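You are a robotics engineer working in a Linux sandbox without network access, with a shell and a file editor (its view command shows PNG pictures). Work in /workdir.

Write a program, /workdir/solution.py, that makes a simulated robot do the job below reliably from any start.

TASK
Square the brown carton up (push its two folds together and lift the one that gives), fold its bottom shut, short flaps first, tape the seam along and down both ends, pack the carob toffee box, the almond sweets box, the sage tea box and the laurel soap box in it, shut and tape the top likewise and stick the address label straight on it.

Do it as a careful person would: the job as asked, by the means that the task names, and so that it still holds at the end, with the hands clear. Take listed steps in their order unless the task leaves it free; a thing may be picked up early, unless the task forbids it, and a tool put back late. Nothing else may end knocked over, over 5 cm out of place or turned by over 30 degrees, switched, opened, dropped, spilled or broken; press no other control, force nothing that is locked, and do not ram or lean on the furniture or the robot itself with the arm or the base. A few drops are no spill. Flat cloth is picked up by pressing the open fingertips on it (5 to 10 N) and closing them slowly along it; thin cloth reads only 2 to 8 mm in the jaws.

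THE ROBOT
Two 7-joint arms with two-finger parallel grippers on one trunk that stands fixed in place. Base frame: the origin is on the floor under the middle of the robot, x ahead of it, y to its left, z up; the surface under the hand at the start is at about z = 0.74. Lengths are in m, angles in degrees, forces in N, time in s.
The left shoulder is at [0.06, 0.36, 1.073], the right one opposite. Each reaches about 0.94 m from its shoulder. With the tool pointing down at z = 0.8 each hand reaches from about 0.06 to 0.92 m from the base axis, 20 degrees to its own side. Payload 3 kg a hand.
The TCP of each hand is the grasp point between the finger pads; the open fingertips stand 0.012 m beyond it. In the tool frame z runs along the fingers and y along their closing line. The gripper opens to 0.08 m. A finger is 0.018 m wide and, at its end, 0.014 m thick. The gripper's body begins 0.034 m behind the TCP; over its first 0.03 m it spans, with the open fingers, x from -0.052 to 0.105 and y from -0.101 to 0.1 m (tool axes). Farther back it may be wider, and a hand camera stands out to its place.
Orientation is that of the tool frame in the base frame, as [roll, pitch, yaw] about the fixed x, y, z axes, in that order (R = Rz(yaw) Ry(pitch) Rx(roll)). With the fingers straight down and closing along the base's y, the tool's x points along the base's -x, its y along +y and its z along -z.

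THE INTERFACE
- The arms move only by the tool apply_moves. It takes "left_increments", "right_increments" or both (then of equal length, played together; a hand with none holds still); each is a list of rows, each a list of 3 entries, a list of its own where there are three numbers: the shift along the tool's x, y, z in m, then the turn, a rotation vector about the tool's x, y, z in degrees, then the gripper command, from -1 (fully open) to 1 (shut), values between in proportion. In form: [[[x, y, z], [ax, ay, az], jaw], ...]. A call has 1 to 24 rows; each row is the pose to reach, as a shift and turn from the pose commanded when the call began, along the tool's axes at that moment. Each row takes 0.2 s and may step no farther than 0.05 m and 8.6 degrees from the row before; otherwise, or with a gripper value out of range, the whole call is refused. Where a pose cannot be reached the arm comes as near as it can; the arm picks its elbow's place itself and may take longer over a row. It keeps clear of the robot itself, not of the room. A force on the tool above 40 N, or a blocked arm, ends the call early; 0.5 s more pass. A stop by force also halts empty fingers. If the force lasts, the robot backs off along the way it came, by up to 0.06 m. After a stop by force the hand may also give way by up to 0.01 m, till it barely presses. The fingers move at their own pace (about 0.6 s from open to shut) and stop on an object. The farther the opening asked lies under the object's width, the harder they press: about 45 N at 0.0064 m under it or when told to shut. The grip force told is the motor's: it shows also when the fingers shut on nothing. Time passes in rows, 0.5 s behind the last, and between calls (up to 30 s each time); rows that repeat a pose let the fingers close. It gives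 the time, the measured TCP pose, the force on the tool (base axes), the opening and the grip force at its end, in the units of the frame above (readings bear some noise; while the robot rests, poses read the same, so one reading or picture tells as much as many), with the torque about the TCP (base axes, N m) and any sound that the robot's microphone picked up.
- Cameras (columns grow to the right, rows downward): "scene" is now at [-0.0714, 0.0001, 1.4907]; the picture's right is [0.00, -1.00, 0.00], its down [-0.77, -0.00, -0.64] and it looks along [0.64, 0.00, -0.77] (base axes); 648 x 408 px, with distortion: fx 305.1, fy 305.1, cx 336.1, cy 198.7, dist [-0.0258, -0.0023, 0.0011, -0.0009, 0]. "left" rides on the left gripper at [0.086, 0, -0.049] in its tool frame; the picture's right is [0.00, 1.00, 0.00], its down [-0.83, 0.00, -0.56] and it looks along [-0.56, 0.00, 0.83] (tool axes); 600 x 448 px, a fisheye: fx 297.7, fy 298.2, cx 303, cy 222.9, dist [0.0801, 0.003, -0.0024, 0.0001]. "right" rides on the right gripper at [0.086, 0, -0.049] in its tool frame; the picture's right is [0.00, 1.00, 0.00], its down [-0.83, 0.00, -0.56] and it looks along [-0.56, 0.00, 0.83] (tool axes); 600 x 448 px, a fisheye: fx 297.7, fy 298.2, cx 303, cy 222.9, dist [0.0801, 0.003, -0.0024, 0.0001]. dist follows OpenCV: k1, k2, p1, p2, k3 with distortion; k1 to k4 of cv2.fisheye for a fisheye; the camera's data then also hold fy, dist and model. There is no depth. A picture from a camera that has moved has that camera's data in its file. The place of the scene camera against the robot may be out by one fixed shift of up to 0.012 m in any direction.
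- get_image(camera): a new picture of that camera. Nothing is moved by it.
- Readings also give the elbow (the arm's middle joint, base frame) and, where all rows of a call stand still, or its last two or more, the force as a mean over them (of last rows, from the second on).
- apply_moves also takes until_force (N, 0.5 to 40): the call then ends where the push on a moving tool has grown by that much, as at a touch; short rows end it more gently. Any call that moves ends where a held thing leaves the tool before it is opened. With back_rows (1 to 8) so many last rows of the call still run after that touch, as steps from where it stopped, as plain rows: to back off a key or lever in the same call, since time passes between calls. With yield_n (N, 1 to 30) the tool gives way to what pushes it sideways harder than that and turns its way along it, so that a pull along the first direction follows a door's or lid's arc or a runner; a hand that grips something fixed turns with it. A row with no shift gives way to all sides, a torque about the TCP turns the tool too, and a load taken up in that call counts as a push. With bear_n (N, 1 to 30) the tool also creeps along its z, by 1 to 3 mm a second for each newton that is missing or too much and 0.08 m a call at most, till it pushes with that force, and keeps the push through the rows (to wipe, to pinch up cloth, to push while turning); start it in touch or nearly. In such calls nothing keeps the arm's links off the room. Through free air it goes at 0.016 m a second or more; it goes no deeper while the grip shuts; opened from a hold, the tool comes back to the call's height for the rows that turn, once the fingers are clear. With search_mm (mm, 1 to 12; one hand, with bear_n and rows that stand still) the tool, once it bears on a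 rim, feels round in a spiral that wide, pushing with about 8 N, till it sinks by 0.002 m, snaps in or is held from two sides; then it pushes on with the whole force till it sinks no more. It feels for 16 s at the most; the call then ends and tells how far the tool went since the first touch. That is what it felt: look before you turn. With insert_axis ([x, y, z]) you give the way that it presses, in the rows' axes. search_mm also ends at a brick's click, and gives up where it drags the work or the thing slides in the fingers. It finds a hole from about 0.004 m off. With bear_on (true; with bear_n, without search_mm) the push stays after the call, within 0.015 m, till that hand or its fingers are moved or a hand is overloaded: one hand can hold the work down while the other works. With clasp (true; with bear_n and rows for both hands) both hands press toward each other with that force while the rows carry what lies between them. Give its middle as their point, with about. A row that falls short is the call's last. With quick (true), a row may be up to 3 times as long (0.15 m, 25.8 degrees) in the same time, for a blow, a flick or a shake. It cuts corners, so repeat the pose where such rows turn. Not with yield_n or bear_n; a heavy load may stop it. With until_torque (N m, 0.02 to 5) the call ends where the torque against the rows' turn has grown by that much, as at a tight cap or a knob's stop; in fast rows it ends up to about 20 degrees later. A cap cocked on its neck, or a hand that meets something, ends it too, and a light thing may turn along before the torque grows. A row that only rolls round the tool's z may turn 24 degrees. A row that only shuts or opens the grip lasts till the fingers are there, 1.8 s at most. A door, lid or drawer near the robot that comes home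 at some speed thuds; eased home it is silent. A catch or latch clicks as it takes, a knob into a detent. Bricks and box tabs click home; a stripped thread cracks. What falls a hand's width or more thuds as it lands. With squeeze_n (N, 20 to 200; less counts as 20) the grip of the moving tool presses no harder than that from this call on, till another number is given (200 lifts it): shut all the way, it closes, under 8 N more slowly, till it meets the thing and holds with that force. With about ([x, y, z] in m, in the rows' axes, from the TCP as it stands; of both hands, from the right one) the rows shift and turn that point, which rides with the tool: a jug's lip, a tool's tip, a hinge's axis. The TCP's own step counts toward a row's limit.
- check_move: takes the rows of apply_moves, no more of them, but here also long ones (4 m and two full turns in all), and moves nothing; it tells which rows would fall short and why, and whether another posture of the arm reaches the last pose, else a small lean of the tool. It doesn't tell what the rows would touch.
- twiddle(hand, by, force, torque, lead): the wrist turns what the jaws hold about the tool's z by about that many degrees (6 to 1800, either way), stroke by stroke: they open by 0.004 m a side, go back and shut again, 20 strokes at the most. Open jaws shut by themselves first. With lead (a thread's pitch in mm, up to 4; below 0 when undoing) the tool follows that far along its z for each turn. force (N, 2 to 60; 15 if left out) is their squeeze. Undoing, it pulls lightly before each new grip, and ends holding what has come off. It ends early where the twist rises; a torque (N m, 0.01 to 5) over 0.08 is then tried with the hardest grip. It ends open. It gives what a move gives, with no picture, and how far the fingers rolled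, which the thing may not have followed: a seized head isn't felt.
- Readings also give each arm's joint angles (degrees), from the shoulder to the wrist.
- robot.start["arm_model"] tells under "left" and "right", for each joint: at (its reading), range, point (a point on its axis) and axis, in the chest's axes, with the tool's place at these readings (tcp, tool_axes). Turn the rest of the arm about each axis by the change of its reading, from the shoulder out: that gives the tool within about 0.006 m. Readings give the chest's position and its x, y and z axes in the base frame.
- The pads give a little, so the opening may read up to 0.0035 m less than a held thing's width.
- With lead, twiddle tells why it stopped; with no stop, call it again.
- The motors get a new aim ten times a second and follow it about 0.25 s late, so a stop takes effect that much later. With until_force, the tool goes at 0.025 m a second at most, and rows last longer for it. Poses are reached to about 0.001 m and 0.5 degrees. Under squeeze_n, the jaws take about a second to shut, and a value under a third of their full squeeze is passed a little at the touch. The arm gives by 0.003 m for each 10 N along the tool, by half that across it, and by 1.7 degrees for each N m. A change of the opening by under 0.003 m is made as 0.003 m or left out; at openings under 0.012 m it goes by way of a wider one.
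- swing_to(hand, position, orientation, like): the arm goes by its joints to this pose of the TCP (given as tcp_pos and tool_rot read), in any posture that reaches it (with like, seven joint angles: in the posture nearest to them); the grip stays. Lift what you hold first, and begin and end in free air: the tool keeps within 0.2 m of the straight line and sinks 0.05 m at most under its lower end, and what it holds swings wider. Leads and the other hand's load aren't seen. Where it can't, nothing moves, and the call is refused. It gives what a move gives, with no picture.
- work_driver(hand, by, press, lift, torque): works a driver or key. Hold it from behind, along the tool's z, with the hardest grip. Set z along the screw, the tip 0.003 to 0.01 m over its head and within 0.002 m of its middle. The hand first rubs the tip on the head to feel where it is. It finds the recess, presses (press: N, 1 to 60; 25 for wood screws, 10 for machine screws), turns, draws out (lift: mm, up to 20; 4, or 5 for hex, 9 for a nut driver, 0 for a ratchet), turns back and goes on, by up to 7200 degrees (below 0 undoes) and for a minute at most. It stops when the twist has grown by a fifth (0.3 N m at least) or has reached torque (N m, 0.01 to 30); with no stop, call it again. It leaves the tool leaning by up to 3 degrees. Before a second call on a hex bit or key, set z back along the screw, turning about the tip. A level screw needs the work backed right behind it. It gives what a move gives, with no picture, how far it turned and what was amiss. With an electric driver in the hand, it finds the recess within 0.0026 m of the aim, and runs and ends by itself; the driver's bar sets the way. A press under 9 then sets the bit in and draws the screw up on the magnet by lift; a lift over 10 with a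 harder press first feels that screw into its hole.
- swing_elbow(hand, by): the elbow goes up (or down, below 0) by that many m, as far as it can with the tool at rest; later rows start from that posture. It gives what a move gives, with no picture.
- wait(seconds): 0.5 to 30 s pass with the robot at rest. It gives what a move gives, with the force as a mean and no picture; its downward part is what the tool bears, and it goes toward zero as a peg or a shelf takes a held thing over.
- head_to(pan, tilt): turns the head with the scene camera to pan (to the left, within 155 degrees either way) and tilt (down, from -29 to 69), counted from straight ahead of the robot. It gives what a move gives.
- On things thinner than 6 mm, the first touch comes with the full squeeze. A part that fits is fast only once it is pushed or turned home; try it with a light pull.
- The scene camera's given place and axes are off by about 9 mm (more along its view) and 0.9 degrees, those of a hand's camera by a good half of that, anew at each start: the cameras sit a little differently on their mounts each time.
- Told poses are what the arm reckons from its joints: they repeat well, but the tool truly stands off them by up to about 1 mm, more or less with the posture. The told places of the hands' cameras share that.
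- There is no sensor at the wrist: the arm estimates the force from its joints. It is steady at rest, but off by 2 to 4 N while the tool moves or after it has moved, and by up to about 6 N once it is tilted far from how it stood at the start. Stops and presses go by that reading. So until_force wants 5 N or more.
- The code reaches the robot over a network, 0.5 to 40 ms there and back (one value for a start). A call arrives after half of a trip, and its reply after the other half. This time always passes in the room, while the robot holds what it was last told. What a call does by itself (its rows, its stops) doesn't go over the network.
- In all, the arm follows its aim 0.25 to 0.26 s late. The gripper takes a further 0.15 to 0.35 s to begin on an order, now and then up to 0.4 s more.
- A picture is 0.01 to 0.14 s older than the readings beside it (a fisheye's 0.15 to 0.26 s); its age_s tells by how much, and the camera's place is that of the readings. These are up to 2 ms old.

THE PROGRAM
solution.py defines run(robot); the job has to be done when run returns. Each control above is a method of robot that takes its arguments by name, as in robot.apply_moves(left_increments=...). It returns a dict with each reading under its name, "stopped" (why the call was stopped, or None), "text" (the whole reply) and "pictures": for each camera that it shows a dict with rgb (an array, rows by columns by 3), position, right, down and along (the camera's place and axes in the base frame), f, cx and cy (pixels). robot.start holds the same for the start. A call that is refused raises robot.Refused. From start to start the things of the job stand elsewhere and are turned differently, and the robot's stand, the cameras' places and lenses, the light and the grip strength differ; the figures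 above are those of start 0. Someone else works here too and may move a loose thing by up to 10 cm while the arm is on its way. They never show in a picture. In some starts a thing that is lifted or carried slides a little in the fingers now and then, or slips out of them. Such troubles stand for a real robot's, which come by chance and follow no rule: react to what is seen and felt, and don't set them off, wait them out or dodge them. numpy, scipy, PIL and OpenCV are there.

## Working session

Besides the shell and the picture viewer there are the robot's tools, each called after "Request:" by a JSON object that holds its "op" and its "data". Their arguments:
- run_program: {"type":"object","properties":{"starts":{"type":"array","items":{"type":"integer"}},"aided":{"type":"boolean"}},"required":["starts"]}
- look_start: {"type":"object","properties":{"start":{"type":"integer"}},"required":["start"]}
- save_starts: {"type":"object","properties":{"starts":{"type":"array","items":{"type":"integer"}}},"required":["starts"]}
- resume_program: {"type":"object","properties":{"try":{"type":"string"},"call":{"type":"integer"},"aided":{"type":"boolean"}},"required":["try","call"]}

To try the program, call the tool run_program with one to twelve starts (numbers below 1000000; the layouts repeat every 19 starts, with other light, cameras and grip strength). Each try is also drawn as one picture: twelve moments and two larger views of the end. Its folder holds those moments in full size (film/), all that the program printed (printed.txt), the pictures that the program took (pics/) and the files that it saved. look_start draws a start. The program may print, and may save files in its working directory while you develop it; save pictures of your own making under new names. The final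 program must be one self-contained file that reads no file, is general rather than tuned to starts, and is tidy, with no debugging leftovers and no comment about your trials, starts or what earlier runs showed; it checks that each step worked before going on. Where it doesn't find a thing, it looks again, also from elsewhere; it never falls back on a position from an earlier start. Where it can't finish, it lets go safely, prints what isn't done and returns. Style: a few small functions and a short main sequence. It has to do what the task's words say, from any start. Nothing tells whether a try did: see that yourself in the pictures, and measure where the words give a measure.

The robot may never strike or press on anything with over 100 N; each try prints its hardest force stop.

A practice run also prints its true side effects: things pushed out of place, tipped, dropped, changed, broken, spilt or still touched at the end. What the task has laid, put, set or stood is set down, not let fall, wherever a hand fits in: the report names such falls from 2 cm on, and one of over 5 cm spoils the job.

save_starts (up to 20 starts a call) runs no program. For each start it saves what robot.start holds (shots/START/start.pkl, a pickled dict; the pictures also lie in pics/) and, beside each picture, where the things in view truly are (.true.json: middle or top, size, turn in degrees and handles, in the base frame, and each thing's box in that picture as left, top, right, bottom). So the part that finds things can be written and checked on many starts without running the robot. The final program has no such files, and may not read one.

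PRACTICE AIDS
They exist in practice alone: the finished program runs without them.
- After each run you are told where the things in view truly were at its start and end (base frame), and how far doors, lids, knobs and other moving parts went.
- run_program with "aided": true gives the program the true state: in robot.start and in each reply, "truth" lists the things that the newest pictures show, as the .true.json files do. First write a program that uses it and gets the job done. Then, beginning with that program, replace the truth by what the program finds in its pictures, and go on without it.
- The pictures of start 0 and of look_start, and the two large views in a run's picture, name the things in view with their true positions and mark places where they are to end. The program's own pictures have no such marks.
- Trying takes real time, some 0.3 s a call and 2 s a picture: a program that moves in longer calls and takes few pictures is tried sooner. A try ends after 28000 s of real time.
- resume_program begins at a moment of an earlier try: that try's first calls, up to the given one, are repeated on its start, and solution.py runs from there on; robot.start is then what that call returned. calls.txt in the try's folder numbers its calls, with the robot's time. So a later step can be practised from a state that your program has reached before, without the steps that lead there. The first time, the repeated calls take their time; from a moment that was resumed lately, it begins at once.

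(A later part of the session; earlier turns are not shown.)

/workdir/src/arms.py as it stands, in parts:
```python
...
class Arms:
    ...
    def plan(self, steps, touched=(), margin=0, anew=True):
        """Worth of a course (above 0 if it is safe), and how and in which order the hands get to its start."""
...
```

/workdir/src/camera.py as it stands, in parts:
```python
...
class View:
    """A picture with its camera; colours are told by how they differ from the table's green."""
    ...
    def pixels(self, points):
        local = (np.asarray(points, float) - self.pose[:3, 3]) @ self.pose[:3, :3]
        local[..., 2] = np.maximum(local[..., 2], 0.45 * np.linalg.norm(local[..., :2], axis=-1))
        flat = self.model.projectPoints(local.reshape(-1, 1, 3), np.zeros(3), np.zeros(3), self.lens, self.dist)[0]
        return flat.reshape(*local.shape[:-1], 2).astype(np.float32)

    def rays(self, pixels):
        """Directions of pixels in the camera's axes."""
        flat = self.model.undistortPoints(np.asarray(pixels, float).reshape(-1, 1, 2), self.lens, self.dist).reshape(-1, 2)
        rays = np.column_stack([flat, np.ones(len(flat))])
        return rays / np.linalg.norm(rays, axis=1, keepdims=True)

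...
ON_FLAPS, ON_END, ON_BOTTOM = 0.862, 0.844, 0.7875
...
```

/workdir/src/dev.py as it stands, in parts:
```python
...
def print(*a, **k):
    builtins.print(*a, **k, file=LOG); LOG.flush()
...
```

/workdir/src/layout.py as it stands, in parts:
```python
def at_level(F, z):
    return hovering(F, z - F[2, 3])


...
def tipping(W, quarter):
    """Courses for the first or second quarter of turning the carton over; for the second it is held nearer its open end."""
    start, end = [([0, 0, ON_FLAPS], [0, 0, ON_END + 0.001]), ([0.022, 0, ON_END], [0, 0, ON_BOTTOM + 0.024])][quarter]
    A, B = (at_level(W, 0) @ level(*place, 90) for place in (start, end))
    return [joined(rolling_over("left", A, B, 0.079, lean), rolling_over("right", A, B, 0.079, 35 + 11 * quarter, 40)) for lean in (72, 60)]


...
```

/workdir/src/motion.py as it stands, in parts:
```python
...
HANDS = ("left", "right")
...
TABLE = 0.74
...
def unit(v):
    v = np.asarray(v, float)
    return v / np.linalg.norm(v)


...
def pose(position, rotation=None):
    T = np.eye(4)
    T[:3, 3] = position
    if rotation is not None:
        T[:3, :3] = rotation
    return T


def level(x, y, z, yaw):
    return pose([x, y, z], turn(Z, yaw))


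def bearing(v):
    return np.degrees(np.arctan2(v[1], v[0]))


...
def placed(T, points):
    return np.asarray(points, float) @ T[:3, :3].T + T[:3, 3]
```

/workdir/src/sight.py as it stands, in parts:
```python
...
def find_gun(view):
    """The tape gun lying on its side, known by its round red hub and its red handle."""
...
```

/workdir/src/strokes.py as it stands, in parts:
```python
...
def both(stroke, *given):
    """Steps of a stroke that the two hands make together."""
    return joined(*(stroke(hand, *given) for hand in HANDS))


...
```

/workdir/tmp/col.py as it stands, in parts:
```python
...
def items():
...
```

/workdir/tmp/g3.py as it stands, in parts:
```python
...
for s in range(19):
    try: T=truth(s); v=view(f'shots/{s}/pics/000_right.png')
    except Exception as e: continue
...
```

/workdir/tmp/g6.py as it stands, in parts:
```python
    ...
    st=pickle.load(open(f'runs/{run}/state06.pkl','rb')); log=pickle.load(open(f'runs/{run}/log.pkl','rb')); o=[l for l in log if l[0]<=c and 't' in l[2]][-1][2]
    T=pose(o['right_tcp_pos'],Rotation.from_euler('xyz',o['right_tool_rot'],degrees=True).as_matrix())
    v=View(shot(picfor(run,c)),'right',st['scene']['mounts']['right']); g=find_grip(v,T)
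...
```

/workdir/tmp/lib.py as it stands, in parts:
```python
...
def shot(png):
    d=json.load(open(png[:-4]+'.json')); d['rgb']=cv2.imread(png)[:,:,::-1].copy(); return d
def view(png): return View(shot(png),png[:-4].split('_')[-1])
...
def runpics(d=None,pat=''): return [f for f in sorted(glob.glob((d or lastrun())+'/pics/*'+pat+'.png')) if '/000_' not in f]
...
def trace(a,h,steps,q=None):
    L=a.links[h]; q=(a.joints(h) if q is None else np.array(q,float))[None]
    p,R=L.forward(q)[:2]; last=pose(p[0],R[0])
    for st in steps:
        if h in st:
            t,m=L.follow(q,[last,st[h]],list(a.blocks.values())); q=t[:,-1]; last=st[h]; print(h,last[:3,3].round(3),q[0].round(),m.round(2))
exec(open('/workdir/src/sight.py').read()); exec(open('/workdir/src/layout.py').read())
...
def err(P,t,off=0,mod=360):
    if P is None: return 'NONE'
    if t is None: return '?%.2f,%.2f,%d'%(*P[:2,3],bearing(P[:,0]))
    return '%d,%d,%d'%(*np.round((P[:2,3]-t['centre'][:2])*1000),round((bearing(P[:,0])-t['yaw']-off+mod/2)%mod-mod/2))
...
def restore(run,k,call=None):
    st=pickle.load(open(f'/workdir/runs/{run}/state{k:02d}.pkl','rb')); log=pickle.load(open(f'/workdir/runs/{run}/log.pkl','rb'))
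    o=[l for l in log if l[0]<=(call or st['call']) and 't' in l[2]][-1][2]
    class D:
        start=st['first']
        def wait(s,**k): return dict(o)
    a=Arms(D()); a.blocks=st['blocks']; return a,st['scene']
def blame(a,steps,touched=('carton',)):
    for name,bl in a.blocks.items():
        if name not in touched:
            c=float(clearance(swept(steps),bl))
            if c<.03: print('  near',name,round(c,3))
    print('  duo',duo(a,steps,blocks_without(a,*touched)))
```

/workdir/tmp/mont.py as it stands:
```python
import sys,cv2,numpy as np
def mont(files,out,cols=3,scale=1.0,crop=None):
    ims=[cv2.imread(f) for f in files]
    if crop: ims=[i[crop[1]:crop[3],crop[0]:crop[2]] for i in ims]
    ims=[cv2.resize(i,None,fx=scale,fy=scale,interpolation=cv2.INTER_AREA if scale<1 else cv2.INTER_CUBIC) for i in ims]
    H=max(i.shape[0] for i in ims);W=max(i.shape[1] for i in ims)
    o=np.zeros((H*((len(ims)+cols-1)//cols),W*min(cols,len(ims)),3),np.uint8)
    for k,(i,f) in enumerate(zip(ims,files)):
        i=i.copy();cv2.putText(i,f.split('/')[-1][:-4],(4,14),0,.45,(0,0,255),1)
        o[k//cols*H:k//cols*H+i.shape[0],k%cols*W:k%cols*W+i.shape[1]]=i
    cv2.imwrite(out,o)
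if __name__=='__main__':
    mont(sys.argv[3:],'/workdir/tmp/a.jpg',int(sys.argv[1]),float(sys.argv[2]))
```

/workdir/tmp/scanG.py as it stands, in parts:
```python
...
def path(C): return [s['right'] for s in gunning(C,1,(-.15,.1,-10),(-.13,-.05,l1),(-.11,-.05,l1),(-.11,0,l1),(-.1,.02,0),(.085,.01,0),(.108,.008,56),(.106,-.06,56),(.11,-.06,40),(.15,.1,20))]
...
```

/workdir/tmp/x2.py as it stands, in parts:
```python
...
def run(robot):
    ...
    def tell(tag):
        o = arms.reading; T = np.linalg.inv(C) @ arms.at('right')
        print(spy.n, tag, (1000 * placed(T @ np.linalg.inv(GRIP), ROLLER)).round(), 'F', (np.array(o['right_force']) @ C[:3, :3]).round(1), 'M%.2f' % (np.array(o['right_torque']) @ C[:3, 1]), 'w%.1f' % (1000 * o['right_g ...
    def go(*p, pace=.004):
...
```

```bash
cd /workdir && cat tmp/g2.py | head -20; cat src/camera.py | head -75
```

```text
exec(open('/workdir/tmp/lib.py').read())
def picfor(run,call):
    log=pickle.load(open(f'runs/{run}/log.pkl','rb')); k=[n for n,name,o in log if name=='get_image'].index(call)
    return runpics(f'/workdir/runs/{run}')[k]
if __name__=='__main__':
  for run,c in (('060_start0',264),('060_start5',282),('060_start10',263),('060_start13',273),('060_start5',281),('060_start5',283)): print(picfor(run,c))


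CAMERAS = (*HANDS, "scene")
HUES = [("table", 0, 0), ("grey", 0.15, 0.08), ("grey", 0.07, 0.2), ("grey", 0.2, -0.04), ("card", 0.36, -0.2), ("orange", 0.54, -0.62),
        ("red", 1.1, 0.02), ("red", 0.8, 0.03), ("carob toffee box", 0.57, -0.28), ("almond sweets box", 0.75, 0.25),
        ("laurel soap box", -0.27, 0.42), ("sage tea box", -0.1, -0.45)]


def nudge(values):
    return pose(values[:3], Rotation.from_rotvec(values[3:]).as_matrix())


class View:
    """A picture with its camera; colours are told by how they differ from the table's green."""

    def __init__(self, shot, camera, mount=np.eye(4)):
        axes = np.column_stack([shot["right"], shot["down"], shot["along"]])
        self.camera = camera
        self.told = pose(shot["position"], Rotation.from_matrix(axes).as_matrix())
        self.pose = self.told @ mount
        self.lens = np.array([[shot["f"], 0, shot["cx"]], [0, shot.get("fy", shot["f"]), shot["cy"]], [0, 0, 1]], float)
        self.dist = np.array(shot.get("dist", [0] * 5), float)
        self.model = cv2.fisheye if shot.get("model") == "fisheye" else cv2
        self.rgb = cv2.GaussianBlur(np.asarray(shot["rgb"], np.float32), (0, 0), 0.6)
        logs = np.log(self.rgb + 8)
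        hue = logs[..., ::2] - logs[..., 1:2]
        green = (hue.sum(-1) < -0.15) & (hue[..., 0] < 0.04) & (hue[..., 1] < 0.06)
        self.green = np.median(logs[green], 0) if green.any() else logs.mean((0, 1))
        self.light = (logs - self.green).min(-1)
        hue = hue - (self.green[::2] - self.green[1])
        self.kinds = np.argmin([np.hypot(hue[..., 0] - r, hue[..., 1] - b) for _, r, b in HUES], 0)
        self.card = self.outline(self.mask("card"))

    def mask(self, *names):
        return np.array([name in names for name, _, _ in HUES], np.uint8)[self.kinds]

    def pixels(self, points):
        local = (np.asarray(points, float) - self.pose[:3, 3]) @ self.pose[:3, :3]
        local[..., 2] = np.maximum(local[..., 2], 0.45 * np.linalg.norm(local[..., :2], axis=-1))
        flat = self.model.projectPoints(local.reshape(-1, 1, 3), np.zeros(3), np.zeros(3), self.lens, self.dist)[0]
        return flat.reshape(*local.shape[:-1], 2).astype(np.float32)

    def rays(self, pixels):
        """Directions of pixels in the camera's axes."""
        flat = self.model.undistortPoints(np.asarray(pixels, float).reshape(-1, 1, 2), self.lens, self.dist).reshape(-1, 2)
        rays = np.column_stack([flat, np.ones(len(flat))])
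        return rays / np.linalg.norm(rays, axis=1, keepdims=True)

    def at_height(self, rays, z):
        """Where rays meet a level plane."""
        rays, eye = rays @ self.pose[:3, :3].T, self.pose[:3, 3]
        return eye + rays * ((z - eye[2]) / np.minimum(rays[:, 2:], -0.05))

    def sample(self, image, points):
        """Values of an image at points of the base frame; 0 where they are out of view."""
        px = np.atleast_3d(self.pixels(points).T).T
        return cv2.remap(image, px, None, cv2.INTER_NEAREST).reshape(np.shape(points)[:-1])

    def outline(self, mask):
        """Rays, finer than a pixel, along which the table meets a masked thing."""
        table = cv2.medianBlur(self.mask("table"), 3)
        rows, columns = np.nonzero(table > cv2.erode(table, np.ones((3, 3))))
        soft = cv2.GaussianBlur(table.astype(np.float32), (0, 0), 2)
        normal = np.column_stack([g[rows, columns] for g in np.gradient(soft)[::-1]])
        normal /= np.linalg.norm(normal, axis=1, keepdims=True) + 1e-9
        px = (np.column_stack([columns, rows])[:, None] + np.linspace(-5, 3, 17)[:, None] * normal[:, None]).astype(np.float32)[:30000]
        others = np.exp(self.green + [[0.36, 0, -0.2], [0.15, 0, 0.08]]) - 8
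        across = np.cross(*others).astype(np.float32)
        profile = cv2.remap(self.rgb @ across / (across @ (np.exp(self.green) - 8)), px, None, cv2.INTER_LINEAR)[:, 4:]
        level = profile[:, -2:].mean(1, keepdims=True)
        good = cv2.remap(mask, px[:, :4], None, cv2.INTER_NEAREST).any(1) & (level[:, 0] > 0.4) & (profile[:, 0] < 0.3 * level[:, 0])
        share = np.clip(profile / np.maximum(level, 0.1), -0.2, 1.2).sum(1, keepdims=True)
        found = (px[:, -1] + normal[:30000] * (0.25 - 0.5 * share))[good]
        return self.rays(found[::1 + len(found) // 400]) if len(found) else np.zeros((0, 3))
```

```bash
cd /workdir && cat > tmp/g5.py <<'E'
exec(open('/workdir/tmp/lib.py').read())
def dataset(runs):
    D=[]
    for run in runs:
        if not os.path.exists(run+'/log.pkl'): continue
        log=pickle.load(open(run+'/log.pkl','rb')); pics=runpics(run); k=0; last=None
        n_img=sum(1 for l in log if l[1]=='get_image')
        pics=[p for p in pics][-n_img:] if n_img else []
        for n,name,o in log:
            if 't' in o and 'right_tcp_pos' in o: last=o
            if name=='get_image':
                p=pics[k] if k<len(pics) else None; k+=1
                t=[t for t in o.get('truth',[]) if 'gun' in t['name']]
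                if p and p.endswith('right.png') and t and last and .02<last['right_gripper_width']<.025:
                    T=pose(last['right_tcp_pos'],Rotation.from_euler('xyz',last['right_tool_rot'],degrees=True).as_matrix())
                    c,h=placed(np.linalg.inv(T),[t[0]['centre'],t[0]['handles'][0]]); D.append((p,T,c,h))
    return D
def desc(c,h): return np.array([1000*(c[2]+(h-c)[2]*(0-c[0])/(h-c)[0]),np.degrees(np.arctan2((c-h)[2],(h-c)[0]))])
def est(view,tool,rows=range(220,340,5),b=.018):
    r,g,bl=view.rgb.transpose(2,0,1)
    parts=cv2.connectedComponents(((r>1.25*np.maximum(g,bl)+3)&(g<1.2*bl+4)).astype(np.uint8))[1]
    handle=parts==max(1,parts[285,303])
    rows=[row for row in rows if handle[row].sum()>30]
    if len(rows)<12: return np.array([np.nan]*2)
    eye=np.linalg.inv(tool)@view.pose
    one,other=(view.rays([[np.flatnonzero(handle[row])[end]+.5*(1 if end else -1),row] for row in rows])@eye[:3,:3].T for end in (0,-1))
    reach=(one+other)*.011/np.abs(other-one)[:,1:2]
    P=eye[:3,3]+reach*np.hypot(1,b/np.abs(reach[:,2:]))
    slope,z0=np.polyfit(P[:,0],P[:,2],1)
    return np.array([1000*z0,-np.degrees(np.arctan(slope))])
if __name__=='__main__':
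  D=dataset(sorted(glob.glob('/workdir/runs/06[0-9]*'))); print(len(D))
  for p,T,c,h in D:
    v=view(p); print(p[14:].replace('/pics',''),desc(c,h).round(1),*[(est(v,T,b=b)-desc(c,h)).round(1) for b in (0,.012,.018)])
E
python3 tmp/g5.py
```

```text
14
060_start0/292_right.png [4.5 5.9] [-14.   -0.1] [-12.7  -0.7] [-10.9  -1.3]
060_start10/290_right.png [25.8 11.3] [-8.   2.9] [-7.3  2.5] [-6.4  2. ]
060_start13/301_right.png [3.7 6.3] [-24.    0.3] [-22.8  -1. ] [-20.8  -2. ]
060_start5/314_right.png [ 4.4 20.6] [-100.6  -60.9] [-57.3 -39.2] [-42.3 -31.5]
062_start0/327_right.png [4.7 5.8] [-13.5   0.4] [-12.2  -0.2] [-10.5  -0.8]
063_start5/326_right.png [ 5.8 14.3] [-22.1  -4.2] [-21.7  -6.2] [-20.5  -7.8]
064_start3/313_right.png [ 7.  19.3] [-4.6  1.6] [-5.2 -0.3] [-5.3 -2.3]
064_start3/315_right.png [ 7.  19.3] [-4.8  1.5] [-5.3 -0.4] [-5.4 -2.4]
064_start3/320_right.png [ 6.6 19.2] [-4.5  1.6] [-5.1 -0.3] [-5.1 -2.3]
064_start3/322_right.png [ 6.6 19.2] [-4.6  1.6] [-5.2 -0.3] [-5.2 -2.3]
064_start3/327_right.png [ 6.2 19.4] [-3.6  1.8] [-4.1 -0.1] [-4.2 -2.1]
064_start3/329_right.png [ 6.2 19.4] [-3.5  1.8] [-4.1 -0.1] [-4.2 -2.1]
064_start3/394_right.png [ 6.4 21.4] [-8.5  0.2] [-9.8 -2.5] [-10.4  -5. ]
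064_start3/398_right.png [ 5.9 21.4] [-8.2 -0.2] [-9.5 -2.9] [-10.1  -5.4]
```

```bash
cd /workdir && cat > tmp/g6.py <<'E'
exec(open('/workdir/tmp/g5.py').read().split("if __name__")[0])
D=dataset(sorted(glob.glob('/workdir/runs/06[0-9]*'))); ims=[]
for k in (0,1,3,5,6,12):
    p,T,c,h=D[k]; v=view(p); im=v.rgb[:,:,::-1].copy(); im=(255*(im/255)**.6).astype(np.uint8)
    ex=unit(c-h-[0,17e-3,0]); ez=np.cross(ex,Y)*np.sign(np.cross(ex,Y)[2]); 
    for x in np.arange(-.14,-.01,.01):
        for dz,col in ((0,(0,255,0)),(-.012,(255,255,0))):
            P=[h+ex*(x+.093)+s*.011*Y+dz*ez for s in (-1,1)]
            for q in v.pixels(placed(T,P)): cv2.circle(im,tuple(int(u) for u in q),2,col,-1)
    cv2.putText(im,p[14:]+str(desc(c,h).round()),(5,20),0,.5,(0,255,255),1); cv2.imwrite(f'tmp/q{k}.png',im); ims.append(f'tmp/q{k}.png')
os.system('python3 tmp/mont.py 3 .85 '+' '.join(ims))
E
python3 tmp/g6.py
```

```text
(no output)
```

View /workdir/tmp/a.jpg

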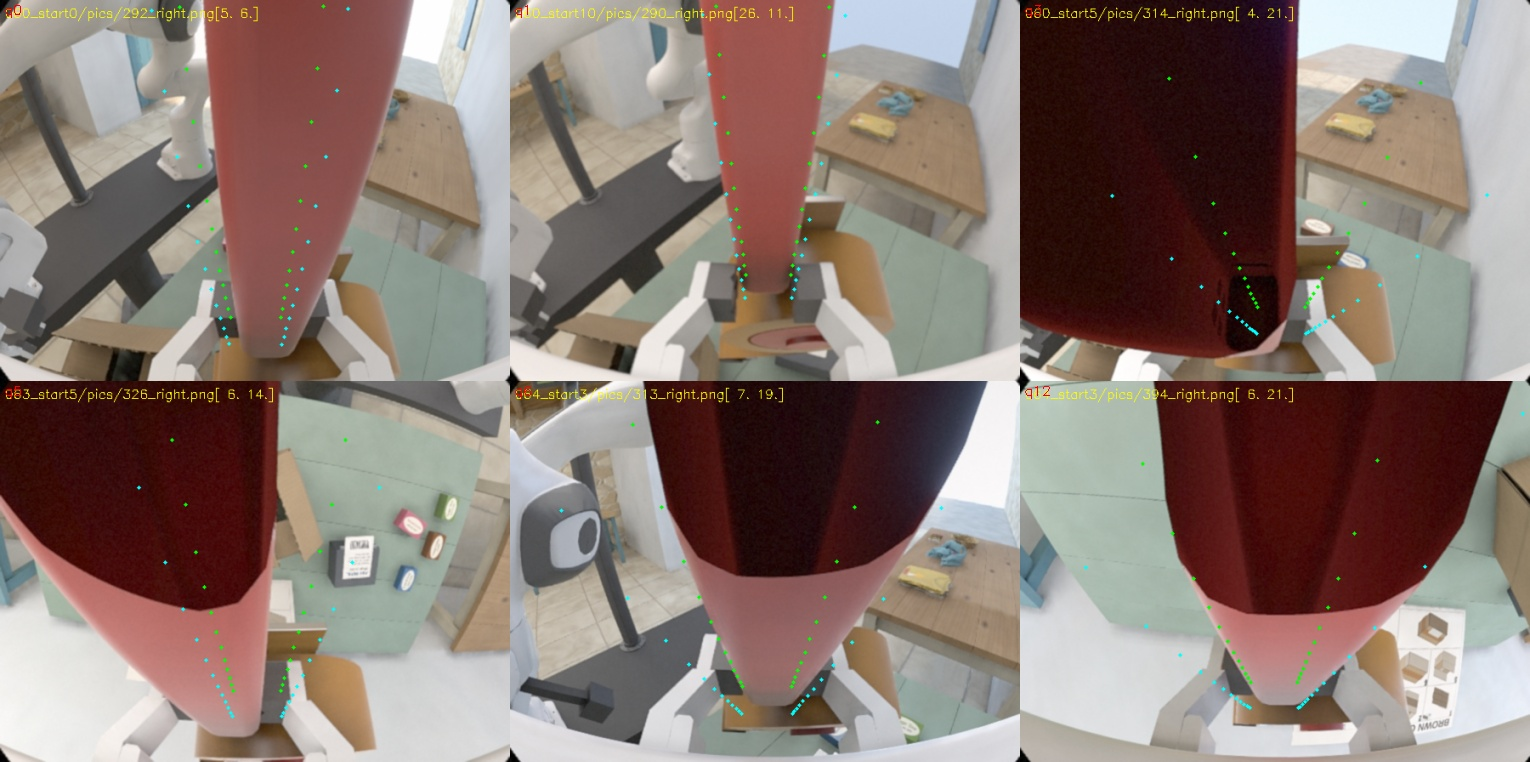

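```bash
cd /workdir; grep -h "note tape g" runs/06[0-4]*/log.txt | awk '{print $5,$6,$7}' | tr '\n' ';'; echo; sed -n '/STEP 7/,$p' runs/060_start13/log.txt | sed -E 's/ (bb|fb|lb|rb|lw|bw|rw|[bflr]t)-?[0-9.]+//g' | grep -v pic | cut -c1-200; sed -n '/STEP 3/,$p' runs/060_start2/log.txt | grep -v pic| cut -c1-200 | head -12; grep -E "choose|bench" runs/060_start2/log.txt
```

```text
err[-29 -16] -1.1;err[-2 -18] -1.4;err[-5 2] -0.9;err[-4 2] -0.4;err[-5 -2] 0.0;err[-4 -2] -0.7;err[-3 1] 0.5;err[-2 3] -1.4;err[2 -8] -1.7;err[6 2] 0.5;err[4 1] 1.6;err[-11 -23] -1.1;err[-5 -10] -0.4;err[-40 0] -0.4;err[-5 1] -0.6;err[-4 -1] 1.0;err[-3 -1] 0.5;err[-21 32] -0.4;err[-1 7] -1.0;err[-5 3] 0.9;err[-29 -16] -1.1;err[-2 -18] -1.4;err[-5 -2] 0.0;err[-3 -1] -0.5;err[-3 3] -1.1;err[-1 -8] -2.0;err[8 16] 0.0;err[-3 6] -1.0;err[-4 8] -0.1;err[-40 0] -0.5;err[-6 1] -0.7;err[4 12] -1.2;err[-3 10] -0.9;err[-6 -0] 1.0;
STEP 7 turn_over call 302 t 510.2
#303 517s apply L[0.383 -0.045 1.035] F[2.2 1.4 -0.4] w64
#304 522s apply R[0.558 -0.285 1.137] F[0.0 0.7 -2.4] w50
#305 524s apply R[0.558 -0.285 1.035] F[0.2 2.6 -1.9] w50
#306 524s wait L[0.383 -0.046 1.035] F[2.8 -0.8 -0.6] w64 R[0.558 -0.286 1.035] F[0.2 2.2 -2.3] w50
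  ready 1 / 2 3.48 l0r1 3s
  look (0.471,-0.168,-144) [90 89 90 87 90] sh0.76 err[-3 -3] yaw-0.5 tilt90 1s
#310 528s apply L[0.386 -0.059 0.895] F[1.9 0.4 0.3] w42 R[0.551 -0.280 0.895] F[-0.6 2.2 -2.0] w42
#311 529s apply L[0.397 -0.075 0.865] F[0.6 2.3 -1.3] w42 R[0.540 -0.265 0.865] F[-1.0 1.2 -0.8] w42
#312 531s apply L[0.412 -0.096 0.864] F[-0.5 5.2 0.0] w42 R[0.525 -0.245 0.865] F[4.7 -3.7 -1.2] w42
#313 535s apply L[0.424 -0.088 0.929] F[0.5 3.4 -1.0] w42 R[0.526 -0.238 0.909] F[0.9 7.3 -2.1] w42 stopped in row 21 (left hand): the force on the tool passed its limit at 43 N (the readings are from
run:1527 turn_over:1337 work:1317 play:287
['3.55 r0l0'] [0.84, 0.82, 0.88, 0.8, 0.76]
END 316 in turn_over Failed('a move was stopped (stopped in row 21 (left hand): the force on the tool passed its limit at 43 N (the readings are from after the stop); the commanded pose is now the mea
STEP 3 stand_up call 173 t 302.9
#174 310s apply L[0.520 0.399 1.139] F[-0.2 3.6 0.8] w40 bb0.0 bt0.1 bw106.9 fb0.2 lb0.3 lt0.0 lw73.1 rb-0.0 rt-0.0 rw73.1
#175 312s apply R[0.520 -0.400 1.137] F[-0.7 0.8 -0.4] w40 bb0.0 bt0.1 bw106.9 rb-0.0 rt-0.0 rw73.1
  WITHDRAW ['3.54 l0r0', '-0.02 r2l2'] [0.24, 0.2, 0.76]
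#176 316s apply L[0.470 0.340 1.158] F[-2.1 1.7 0.9] w40 bb0.0 bt0.1 bw106.9 rb-0.0 rt-0.0 rw73.1
#177 317s apply R[0.469 -0.340 1.157] F[0.9 0.6 -1.8] w40 bb0.0 bt0.1 bw106.9 lt0.0 lw73.1 rb-0.0 rt-0.0 rw73.1
  WITHDRAW ['3.54 l0r0', '-0.02 r2l2', '-0.02 l2r2'] [0.24, 0.2, 0.76]
#178 320s apply L[0.519 0.279 1.197] F[-1.7 2.3 2.4] w40 bb0.0 bt0.1 bw106.9 lt0.0 lw73.1 rb-0.0 rt-0.0 rw73.1
#179 321s apply R[0.520 -0.280 1.198] F[-1.1 1.0 -1.4] w40 bb0.0 bt0.1 bw106.9 lt0.0 rb-0.0 rt-0.0 rw73.1
  WITHDRAW ['3.54 l0r0', '-0.02 r2l2', '-0.02 l2r2', '-0.02 r2l2'] [0.24, 0.2, 0.76]
#180 324s apply L[0.470 0.219 1.257] F[-0.8 2.0 0.3] w40 bb0.0 bt0.1 bw106.9 lt0.0 rb-0.0 rt-0.0 rw73.1
#181 325s apply R[0.469 -0.220 1.258] F[-0.5 0.8 -1.6] w40 bb0.0 bt0.1 bw106.9 rt-0.0
  choose_bench (0.420,-0.180,-132) 18s
  choose_opening (0.380,-0.160,-78) 27s
```

```bash
cd /workdir && python3 - <<'E'
import pickle
log=pickle.load(open('runs/060_start13/log.pkl','rb'))
for n,nm,o in log:
    if n in (312,313): print({k:v for k,v in o.items() if k!='truth'})
E
ls runs/060_start13/film | tail -4; python3 tmp/mont.py 3 .8 $(ls runs/060_start13/pics/*.png | tail -3) $(ls runs/060_start13/film/* | tail -3)
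```

```text
{'stopped': None, 't': 530.8, 'left_tcp_pos': [0.4124, -0.0964, 0.8644], 'left_tool_rot': [115.1, 17.2, 95.1], 'left_force': [-0.5, 5.2, 0.0], 'left_torque': [-0.42, -0.11, -0.2], 'left_gripper_width': 0.0418, 'left_gripper_force': 0.0, 'left_joint angles': [36.6, 27.6, 28.7, 129.6, -110.5, 66.5, 77.6], 'left_elbow': [0.2051, 0.2032, 1.32], 'right_tcp_pos': [0.5253, -0.2451, 0.8652], 'right_tool_rot': [-137.9, 31.6, -28.0], 'right_force': [4.7, -3.7, -1.2], 'right_torque': [-0.25, 0.15, 0.06], 'right_gripper_width': 0.0419, 'right_gripper_force': 0.1, 'right_joint angles': [-44.9, 22.3, 45.3, 137.4, 54.4, 44.9, -186.7], 'right_elbow': [0.225, -0.4412, 1.3431], "left joints allow a turn about the tool's z of": [280.0, -40.0], "right joints allow a turn about the tool's z of": [310.0, -100.0], 'chest position': [0.0001, 0.0001, 1.0729], 'chest axes': [[1.0, 0.0, 0.0], [0.0, 1.0, 0.0], [0.0, 0.0, 1.0]], 'head pan, tilt': [-5.0, 52.1]}
{'stopped': 'stopped in row 21 (left hand): the force on the tool passed its limit at 43 N (the readings are from after the stop); the commanded pose is now the measured one', 't': 535.3, 'left_tcp_pos': [0.4242, -0.0883, 0.9294], 'left_tool_rot': [-154.7, 33.8, 141.0], 'left_force': [0.5, 3.4, -1.0], 'left_torque': [-0.43, -0.25, 0.05], 'left_gripper_width': 0.0418, 'left_gripper_force': 0.0, 'left_joint angles': [-18.0, 34.9, 55.3, 133.2, -71.4, -4.6, 50.6], 'left_elbow': [0.29, 0.3629, 1.3051], 'right_tcp_pos': [0.5264, -0.2383, 0.9088], 'right_tool_rot': [124.1, 24.7, -85.6], 'right_force': [0.9, 7.3, -2.1], 'right_torque': [-0.56, 0.14, 0.7], 'right_gripper_width': 0.0419, 'right_gripper_force': 0.1, 'right_joint angles': [-17.0, 40.4, 28.9, 95.0, 4.8, 103.9, -93.4], 'right_elbow': [0.32, -0.3981, 1.267], "left joints allow a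 turn about the tool's z of": [260.0, -200.0], "right joints allow a turn about the tool's z of": [230.0, -160.0], 'chest position': [0.0003, 0.0002, 1.0729], 'chest axes': [[1.0, 0.0002, -0.0001], [-0.0002, 1.0, -0.0001], [0.0001, 0.0001, 1.0]], 'head pan, tilt': [-5.0, 52.1], 'stops so far': '1, the hardest at 43 N', 'stopped in row 21 (left hand)': 'the force on the tool passed its limit at 43 N (the readings are from after the stop); the commanded pose is now the measured one'}
08_402s.png
09_452s.png
10_510s.png
11_535s.png
```

View /workdir/tmp/a.jpg

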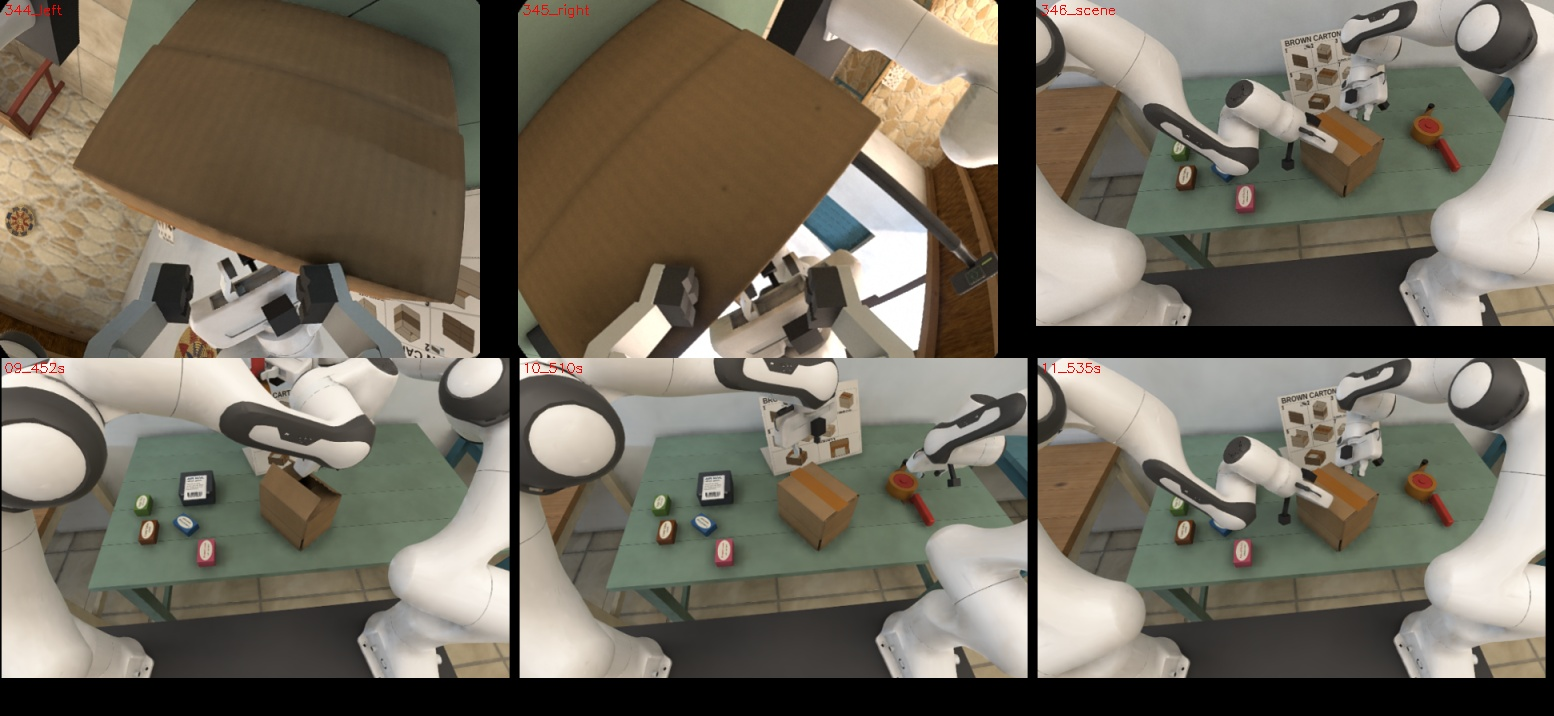

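```bash
cd /workdir && python3 - <<'E'
import pickle
log=pickle.load(open('runs/060_start13/log.pkl','rb'))
for n,nm,o in log:
    if n>=307:
        print(n,nm,[(t['centre'],t['yaw'],t['tilt']) for t in o.get('truth',[]) if t['name']=='brown carton'],[(t['name'][13:],t['now']) for t in o.get('truth',[]) if 'left wall' in t['name']], o.get('left_force'),o.get('right_force'))
E
cat > tmp/t1.py <<'E'
exec(open('/workdir/tmp/lib.py').read())
a,sc=restore('060_start13',7,309); W=sc['carton']
steps=tipping(level(.471,-.168,TABLE,-144),0)[1]
for h in HANDS: trace(a,h,steps[:12]) if h=='left' else 0
E
sed -i 's/t,m=L.follow(q,\[last,st\[h\]\],list(a.blocks.values()))/t,m=L.follow(q,[last,st[h]],[])/' tmp/lib.py; python3 tmp/t1.py; grep -n "clasp\|roll" exp/e20.py | head -20
```

```text
307 get_image [([0.426, -0.101, 0.861], -144.0, 90)] [('left wall', 89.9)] None None
308 get_image [([0.426, -0.101, 0.861], -144.0, 90)] [('left wall', 89.9)] None None
309 get_image [([0.426, -0.101, 0.861], -144.0, 90)] [('left wall', 89.9)] None None
310 apply_moves [([0.426, -0.101, 0.861], -144.0, 90)] [('left wall', 89.9)] [1.9, 0.4, 0.3] [-0.6, 2.2, -2.0]
311 apply_moves [([0.426, -0.101, 0.861], -144.0, 90)] [('left wall', 89.9)] [0.6, 2.3, -1.3] [-1.0, 1.2, -0.8]
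312 apply_moves [([0.427, -0.105, 0.862], -142.0, 90)] [('left wall', 89.9)] [-0.5, 5.2, 0.0] [4.7, -3.7, -1.2]
313 apply_moves [([0.424, -0.101, 0.861], -145.0, 90)] [('left wall', 89.9)] [0.5, 3.4, -1.0] [0.9, 7.3, -2.1]
314 get_image [([0.424, -0.101, 0.861], -145.0, 90)] [('left wall', 89.9)] None None
315 get_image [([0.424, -0.101, 0.861], -145.0, 90)] [] None None
316 get_image [([0.424, -0.101, 0.861], -145.0, 90)] [] None None
left [ 0.381 -0.05   1.035] [ 30. -10.  26. 143. -81.  31.  57.] [1.]
left [ 0.386 -0.059  0.894] [  34.   17.   31.  139. -107.   64.   78.] [0.97]
left [ 0.398 -0.075  0.864] [  35.   25.   30.  134. -111.   66.   79.] [1.]
left [ 0.415 -0.097  0.864] [  36.   28.   29.  129. -111.   66.   77.] [1.]
left [ 0.415 -0.097  0.909] [  34.   21.   31.  131. -107.   63.   73.] [1.]
left [ 0.415 -0.097  0.91 ] [  28.   18.   32.  131. -104.   47.   76.] [1.]
left [ 0.416 -0.096  0.911] [  22.   16.   31.  131. -102.   30.   78.] [1.]
left [ 0.417 -0.096  0.912] [  17.   18.   31.  129. -101.   15.   80.] [1.]
left [ 0.418 -0.095  0.912] [ 12.  21.  30. 128. -97.   1.  80.] [0.99]
left [ 0.419 -0.094  0.912] [ -3.  28.  41. 131. -74.  -7.  57.] [0.97]
left [ 0.42  -0.094  0.911] [-24.  49.  61. 133. -66.   0.  41.] [0.93]
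left [ 0.42  -0.094  0.864] [-13.  48.  48. 130. -70.  -9.  45.] [0.98]
1:def clasp(centre,heading,lean,half):
4:def roll(a,c0,h0,l0,c1,h1,l1,half,lift=.05):
7:    way=[clasp(up(c0,c0[2]+.17),h0,l0*.5,half+.06),clasp(up(c0,c0[2]+.03),h0,l0,half+.04),clasp(c0,h0,l0,half+.02),clasp(c0,h0,l0,half-.003)]
8:    for k in np.linspace(0,1,7): way.append(clasp(up(c0+k*(c1-c0),top),h0+k*(h1-h0),l0+k*(l1-l0),half-.003))
9:    way+=[clasp(c1+.015*Z,h1,l1,half-.003),clasp(c1,h1,l1,half-.003),clasp(c1,h1,l1,half+.02),clasp(up(c1,c1[2]+.17),h1,l1*.5,half+.06)]
16:    roll(a,np.array([.432,-.1275,.8615]),-40,70,np.array([.47,-.1,.845]),-40,-20,.079)
19:    roll(a,np.array([.47,-.1,.844]),-40,60,np.array([.47,-.1,.7925]),-40,-30,.079,.04)
```

```bash
cd /workdir && for r in 064_start3 064_start8 060_start0 060_start13 060_start10; do sed -n '/STEP 3/,/STEP 4/p' runs/$r/log.txt | grep -E "w42 R" | sed -E 's/ (bb|fb|lb|rb|lw|bw|rw|[bflr]t)-?[0-9.]+//g; s/ apply//' | sed -n '3,6p' | cut -c1-150; echo; done; grep -E "w42|w40" runs/046*/log.txt | sed -E 's/ (bb|fb|lb|rb|lw|bw|rw|[bflr]t)-?[0-9.]+//g; s/ apply//' | cut -c1-150 | head -24; cat exp/clasp.py | head -12; sed -n 1,3p exp/e20.py
```

```text
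def clasp_poses(centre,s,lean,gapw,tilt=35):
    """s: unit from right hand to left hand; lean: deg about s (positive = wrists away from robot)"""
    out={}; k=np.radians(tilt)
    for h,g in (('left',1),('right',-1)):
        R=aim(-Z*np.cos(k)-g*s*np.sin(k),g*s)
        out[h]=turned(tool_at(centre+g*s*(.104+gapw),R,(-.009,0,TIP)),centre,s,lean)
    return out
def clasp(centre,heading,lean,half):
    F=pose(centre,turn(Z,heading))
    return {h:F@turned(leaning(np.eye(4),[SIDE[h]*half,0,0],SIDE[h]*X,35,(-.009,0)),np.zeros(3),X,lean) for h in HANDS}
```

```bash
cd /workdir && cat > tmp/cl.sh <<'E'
#!/bin/bash
# clean log lines
sed -E 's/ (bb|fb|lb|rb|bw|rw|[bflr]t)-?[0-9.]+//g; s/ apply//; s/0\.([0-9]{3})/.\1/g' | grep -vE '^#[0-9]+ (pic|[0-9]+s (wait|head_))' | cut -c1-${1:-170}
E
chmod +x tmp/cl.sh; for r in 064_start3 064_start8 060_start0 060_start13; do sed -n '/STEP 3/,/STEP 4/p' runs/$r/log.txt | tmp/cl.sh | grep -E "L\[.*R\[" | sed -n '3,5p'; echo; done; ls runs/046*; cat runs/046*/printed.txt | tmp/cl.sh | head -30
```

```text
#188 341s L[.361 -.062 .824] F[-2.5 12.6 -2.8] w43 R[.409 -.293 .824] F[2.0 -13.2 -1.8] w43 lw89.9
#189 346s L[.361 -.040 .901] F[-0.9 13.0 -1.7] w43 R[.411 -.271 .900] F[4.6 -14.2 0.5] w43 lw89.2
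#190 347s L[.362 -.040 .880] F[0.5 12.6 -2.9] w43 R[.411 -.271 .880] F[4.4 -13.6 -0.9] w43 lw89.6

#193 327s L[.416 -.050 .823] F[2.8 9.1 -2.3] w43 R[.430 -.287 .824] F[-0.4 -10.8 0.3] w43 lw88.9
#194 332s L[.421 -.028 .880] F[-1.5 6.1 -1.6] w43 R[.435 -.264 .881] F[1.3 -3.7 0.7] w43 lw90.7
#195 334s L[.421 -.028 .865] F[-0.4 6.9 -1.5] w43 R[.436 -.264 .866] F[1.3 -3.9 2.8] w43 lw90.4

#162 294s L[.452 -.124 .823] F[0.0 10.7 -2.7] w43 R[.472 -.360 .825] F[-1.4 -10.5 0.8] w40 lw89.6
#163 299s L[.456 -.103 .900] F[-2.2 9.6 0.0] w43 R[.477 -.339 .902] F[-2.8 -9.3 4.4] w40 lw90.6
#164 300s L[.457 -.103 .881] F[-1.3 10.0 -0.6] w43 R[.477 -.339 .881] F[0.7 -9.1 2.7] w40 lw90.8

#179 310s L[.468 -.081 .824] F[2.1 11.8 -0.9] w43 R[.489 -.318 .824] F[-0.5 -6.6 1.3] w40 lw89.0
#180 316s L[.473 -.066 .890] F[2.1 5.4 1.4] w43 R[.494 -.303 .890] F[0.7 -3.9 -1.5] w40 lw90.4
#181 316s L[.473 -.066 .880] F[2.1 6.2 0.0] w43 R[.493 -.303 .880] F[1.4 -3.2 -2.9] w40 lw90.5

calls.txt
film
film.png
log.pkl
log.txt
pics
printed.txt
solution.py
```

```bash
cd /workdir && sed -n 100,145p src/camera.py; cat > tmp/t1.py <<'E'
exec(open('/workdir/tmp/lib.py').read())
a,sc=restore('060_start2',3); F=sc['carton']; print(F[:2,3],bearing(F[:,0]),sc['angles'])
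for lean in (10,20,30,40,50):
    middle = F @ pose(0.075 * np.cos(np.radians(73)) * X)
    s=both(rolling_over, at_level(middle, 0.819), at_level(F, ON_FLAPS + 0.002), 0.104, lean)
    print(lean,a.plan(s,['carton'])[0]); blame(a,s)
E
python3 tmp/t1.py
```

```text
def fit(misses, guess, spread, scales=(12, 3, 1)):
    """Values near a guess that make most misses small."""
    values = np.array(guess, float)
    for scale in scales:
        for _ in range(5):
            now = misses(values)
            slopes = np.column_stack([(misses(values + 0.01 * s) - now) / 0.01 for s in np.diag(spread)])
            weighted = slopes.T / (scale ** 2 + now ** 2) / 4
            values -= spread * np.linalg.solve(weighted @ slopes + np.eye(len(values)), weighted @ now + (values - guess) / spread)
    return values


ON_FLAPS, ON_END, ON_BOTTOM = 0.862, 0.844, 0.7875
BOTTOM_RIM, TOP_RIM = ON_FLAPS + HIGH / 2, ON_BOTTOM + HIGH / 2
CORNERS = np.array([[i, j, k] for i in (0, 1) for j in (0, 1) for k in (0, 1)])


def panels(T, square, upper=(0, 0, 0, 0), lower=0):
    """Corners of the carton's walls and flaps, about the middle of its tube; flaps count from the side -y on, leftward."""
    sides = np.array([0.2 * X, 0.15 * turn(Z, square) @ X])
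    start, solids = -sides.sum(0) / 2, []
    for k, side in enumerate([*sides, *-sides]):
        along, half = unit(side), 0.0455 - 0.004 * (k % 2)
        out = np.array([along[1], -along[0], 0])
        solids.append(start - 0.001 * along - half * Z + CORNERS @ [side + 0.002 * along, CARD * out, 2 * half * Z])
        for up, angle in ((Z, np.radians(upper[k])), (-Z, np.radians(lower))):
            way, face = up * np.cos(angle) - out * np.sin(angle), out * np.cos(angle) + up * np.sin(angle)
            solids.append(start + 0.002 * along + half * up + CORNERS @ [side - 0.004 * along, CARD * face, (FLAP + 0.0015) * way])
        start = start + side
    return np.array(solids) @ T[:3, :3].T + T[:3, 3]


def lying(x, y, yaw, square):
    """The carton's panels while it lies on a long wall, whose middle and heading are given."""
    middle = 0.075 * np.array([np.cos(np.radians(square)), 0, np.sin(np.radians(square))])
    return panels(level(x, y, TABLE + CARD, yaw) @ pose(middle, turn(X, 90)), square)


def standing(z, lower, x, y, yaw, square, *upper):
    """The carton's panels while its middle is at a height and its lower flaps are at an angle."""
    return panels(level(x, y, z, yaw), square, upper, lower)


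def on_end(x, y, yaw):
    return panels(level(x, y, ON_END, yaw) @ pose([0, 0, 0], turn(Y, -90)), 90, (90,) * 4)
[ 0.381 -0.162] -77.65527001420777 (np.float64(71.61211338832639),)
10 3.3384402634216324
  near label 0.024
  duo (np.float64(0.6281428772450678), 'l:miss@6')
20 1.990428230735856
  near label 0.015
  duo (np.float64(0.23370487038326548), 'l:j3@7')
30 2.1603778279355543
  near label 0.016
  duo (np.float64(0.4585112331126216), 'r:j4@5')
40 1.926908976214019
  near label 0.025
  duo (np.float64(0.3097531124442393), 'r:j4@5')
50 2.0086620101023906
  duo (np.float64(0.2861273919958099), 'r:j4@6')
```

```bash
cd /workdir && cat > tmp/g7.py <<'E'
exec(open('/workdir/tmp/lib.py').read())
def gunset(runs,cam='right'):
    D=[]
    for run in runs:
        if not os.path.exists(run+'/log.pkl'): continue
        log=pickle.load(open(run+'/log.pkl','rb')); n_img=sum(1 for l in log if l[1]=='get_image'); pics=runpics(run)[-n_img:]; k=0; last=None
        mounts=None
        for f in sorted(glob.glob(run+'/state*.pkl'))[-1:]: mounts=pickle.load(open(f,'rb'))['scene']['mounts']
        for n,name,o in log:
            if 'right_tcp_pos' in o: last=o
            if name=='get_image':
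                p=pics[k]; k+=1; t=[t for t in o.get('truth',[]) if 'gun' in t['name']]
                if mounts and p.endswith(cam+'.png') and t and t[0]['centre'][2]<.775 and last['right_gripper_width']!=.022 and np.hypot(*(np.array(last['right_tcp_pos'])-t[0]['centre'])[:2])<.12 and not .02<last['right_gripper_width']<.025: D.append((p,mounts[cam],t[0]))
    return D
if __name__=='__main__':
  D=gunset(sorted(glob.glob('/workdir/runs/06[0-9]*')))
  for p,m,t in D: print(p[14:],err(find_gun(View(shot(p),'right',m)),t),t['yaw'],t['tilt'])
  os.system('python3 tmp/mont.py 4 .6 '+' '.join(p for p,m,t in D[:8]))
E
python3 tmp/g7.py
```

```text
060_start0/pics/275_right.png -5,2,-1 -8.0 0
060_start0/pics/278_right.png -4,2,0 -8.0 0
060_start10/pics/276_right.png -3,1,1 -4.0 0
060_start13/pics/289_right.png 6,2,1 2.0 0
060_start13/pics/329_right.png 4,1,2 2.0 0
060_start13/pics/331_right.png 4,1,2 2.0 0
060_start5/pics/300_right.png -4,-1,1 6.0 0
060_start5/pics/342_right.png -3,-1,1 7.0 0
060_start5/pics/344_right.png -3,-1,1 7.0 0
063_start5/pics/308_right.png NONE 6.0 0
064_start0/pics/112_right.png -1,8,-2 -8.0 0
064_start0/pics/119_right.png NONE -8.0 0
064_start13/pics/150_right.png 5,-4,-3 2.0 0
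064_start13/pics/157_right.png NONE 2.0 0
064_start3/pics/300_right.png NONE 10.0 0
064_start3/pics/401_right.png -2,21,1 11.0 2
064_start8/pics/310_right.png -6,0,1 -4.0 0
064_start8/pics/320_right.png NONE 57.0 176
064_start8/pics/346_right.png NONE 57.0 176
064_start8/pics/350_right.png NONE 57.0 176
064_start8/pics/380_right.png NONE 57.0 176
064_start8/pics/382_right.png NONE 57.0 176
```

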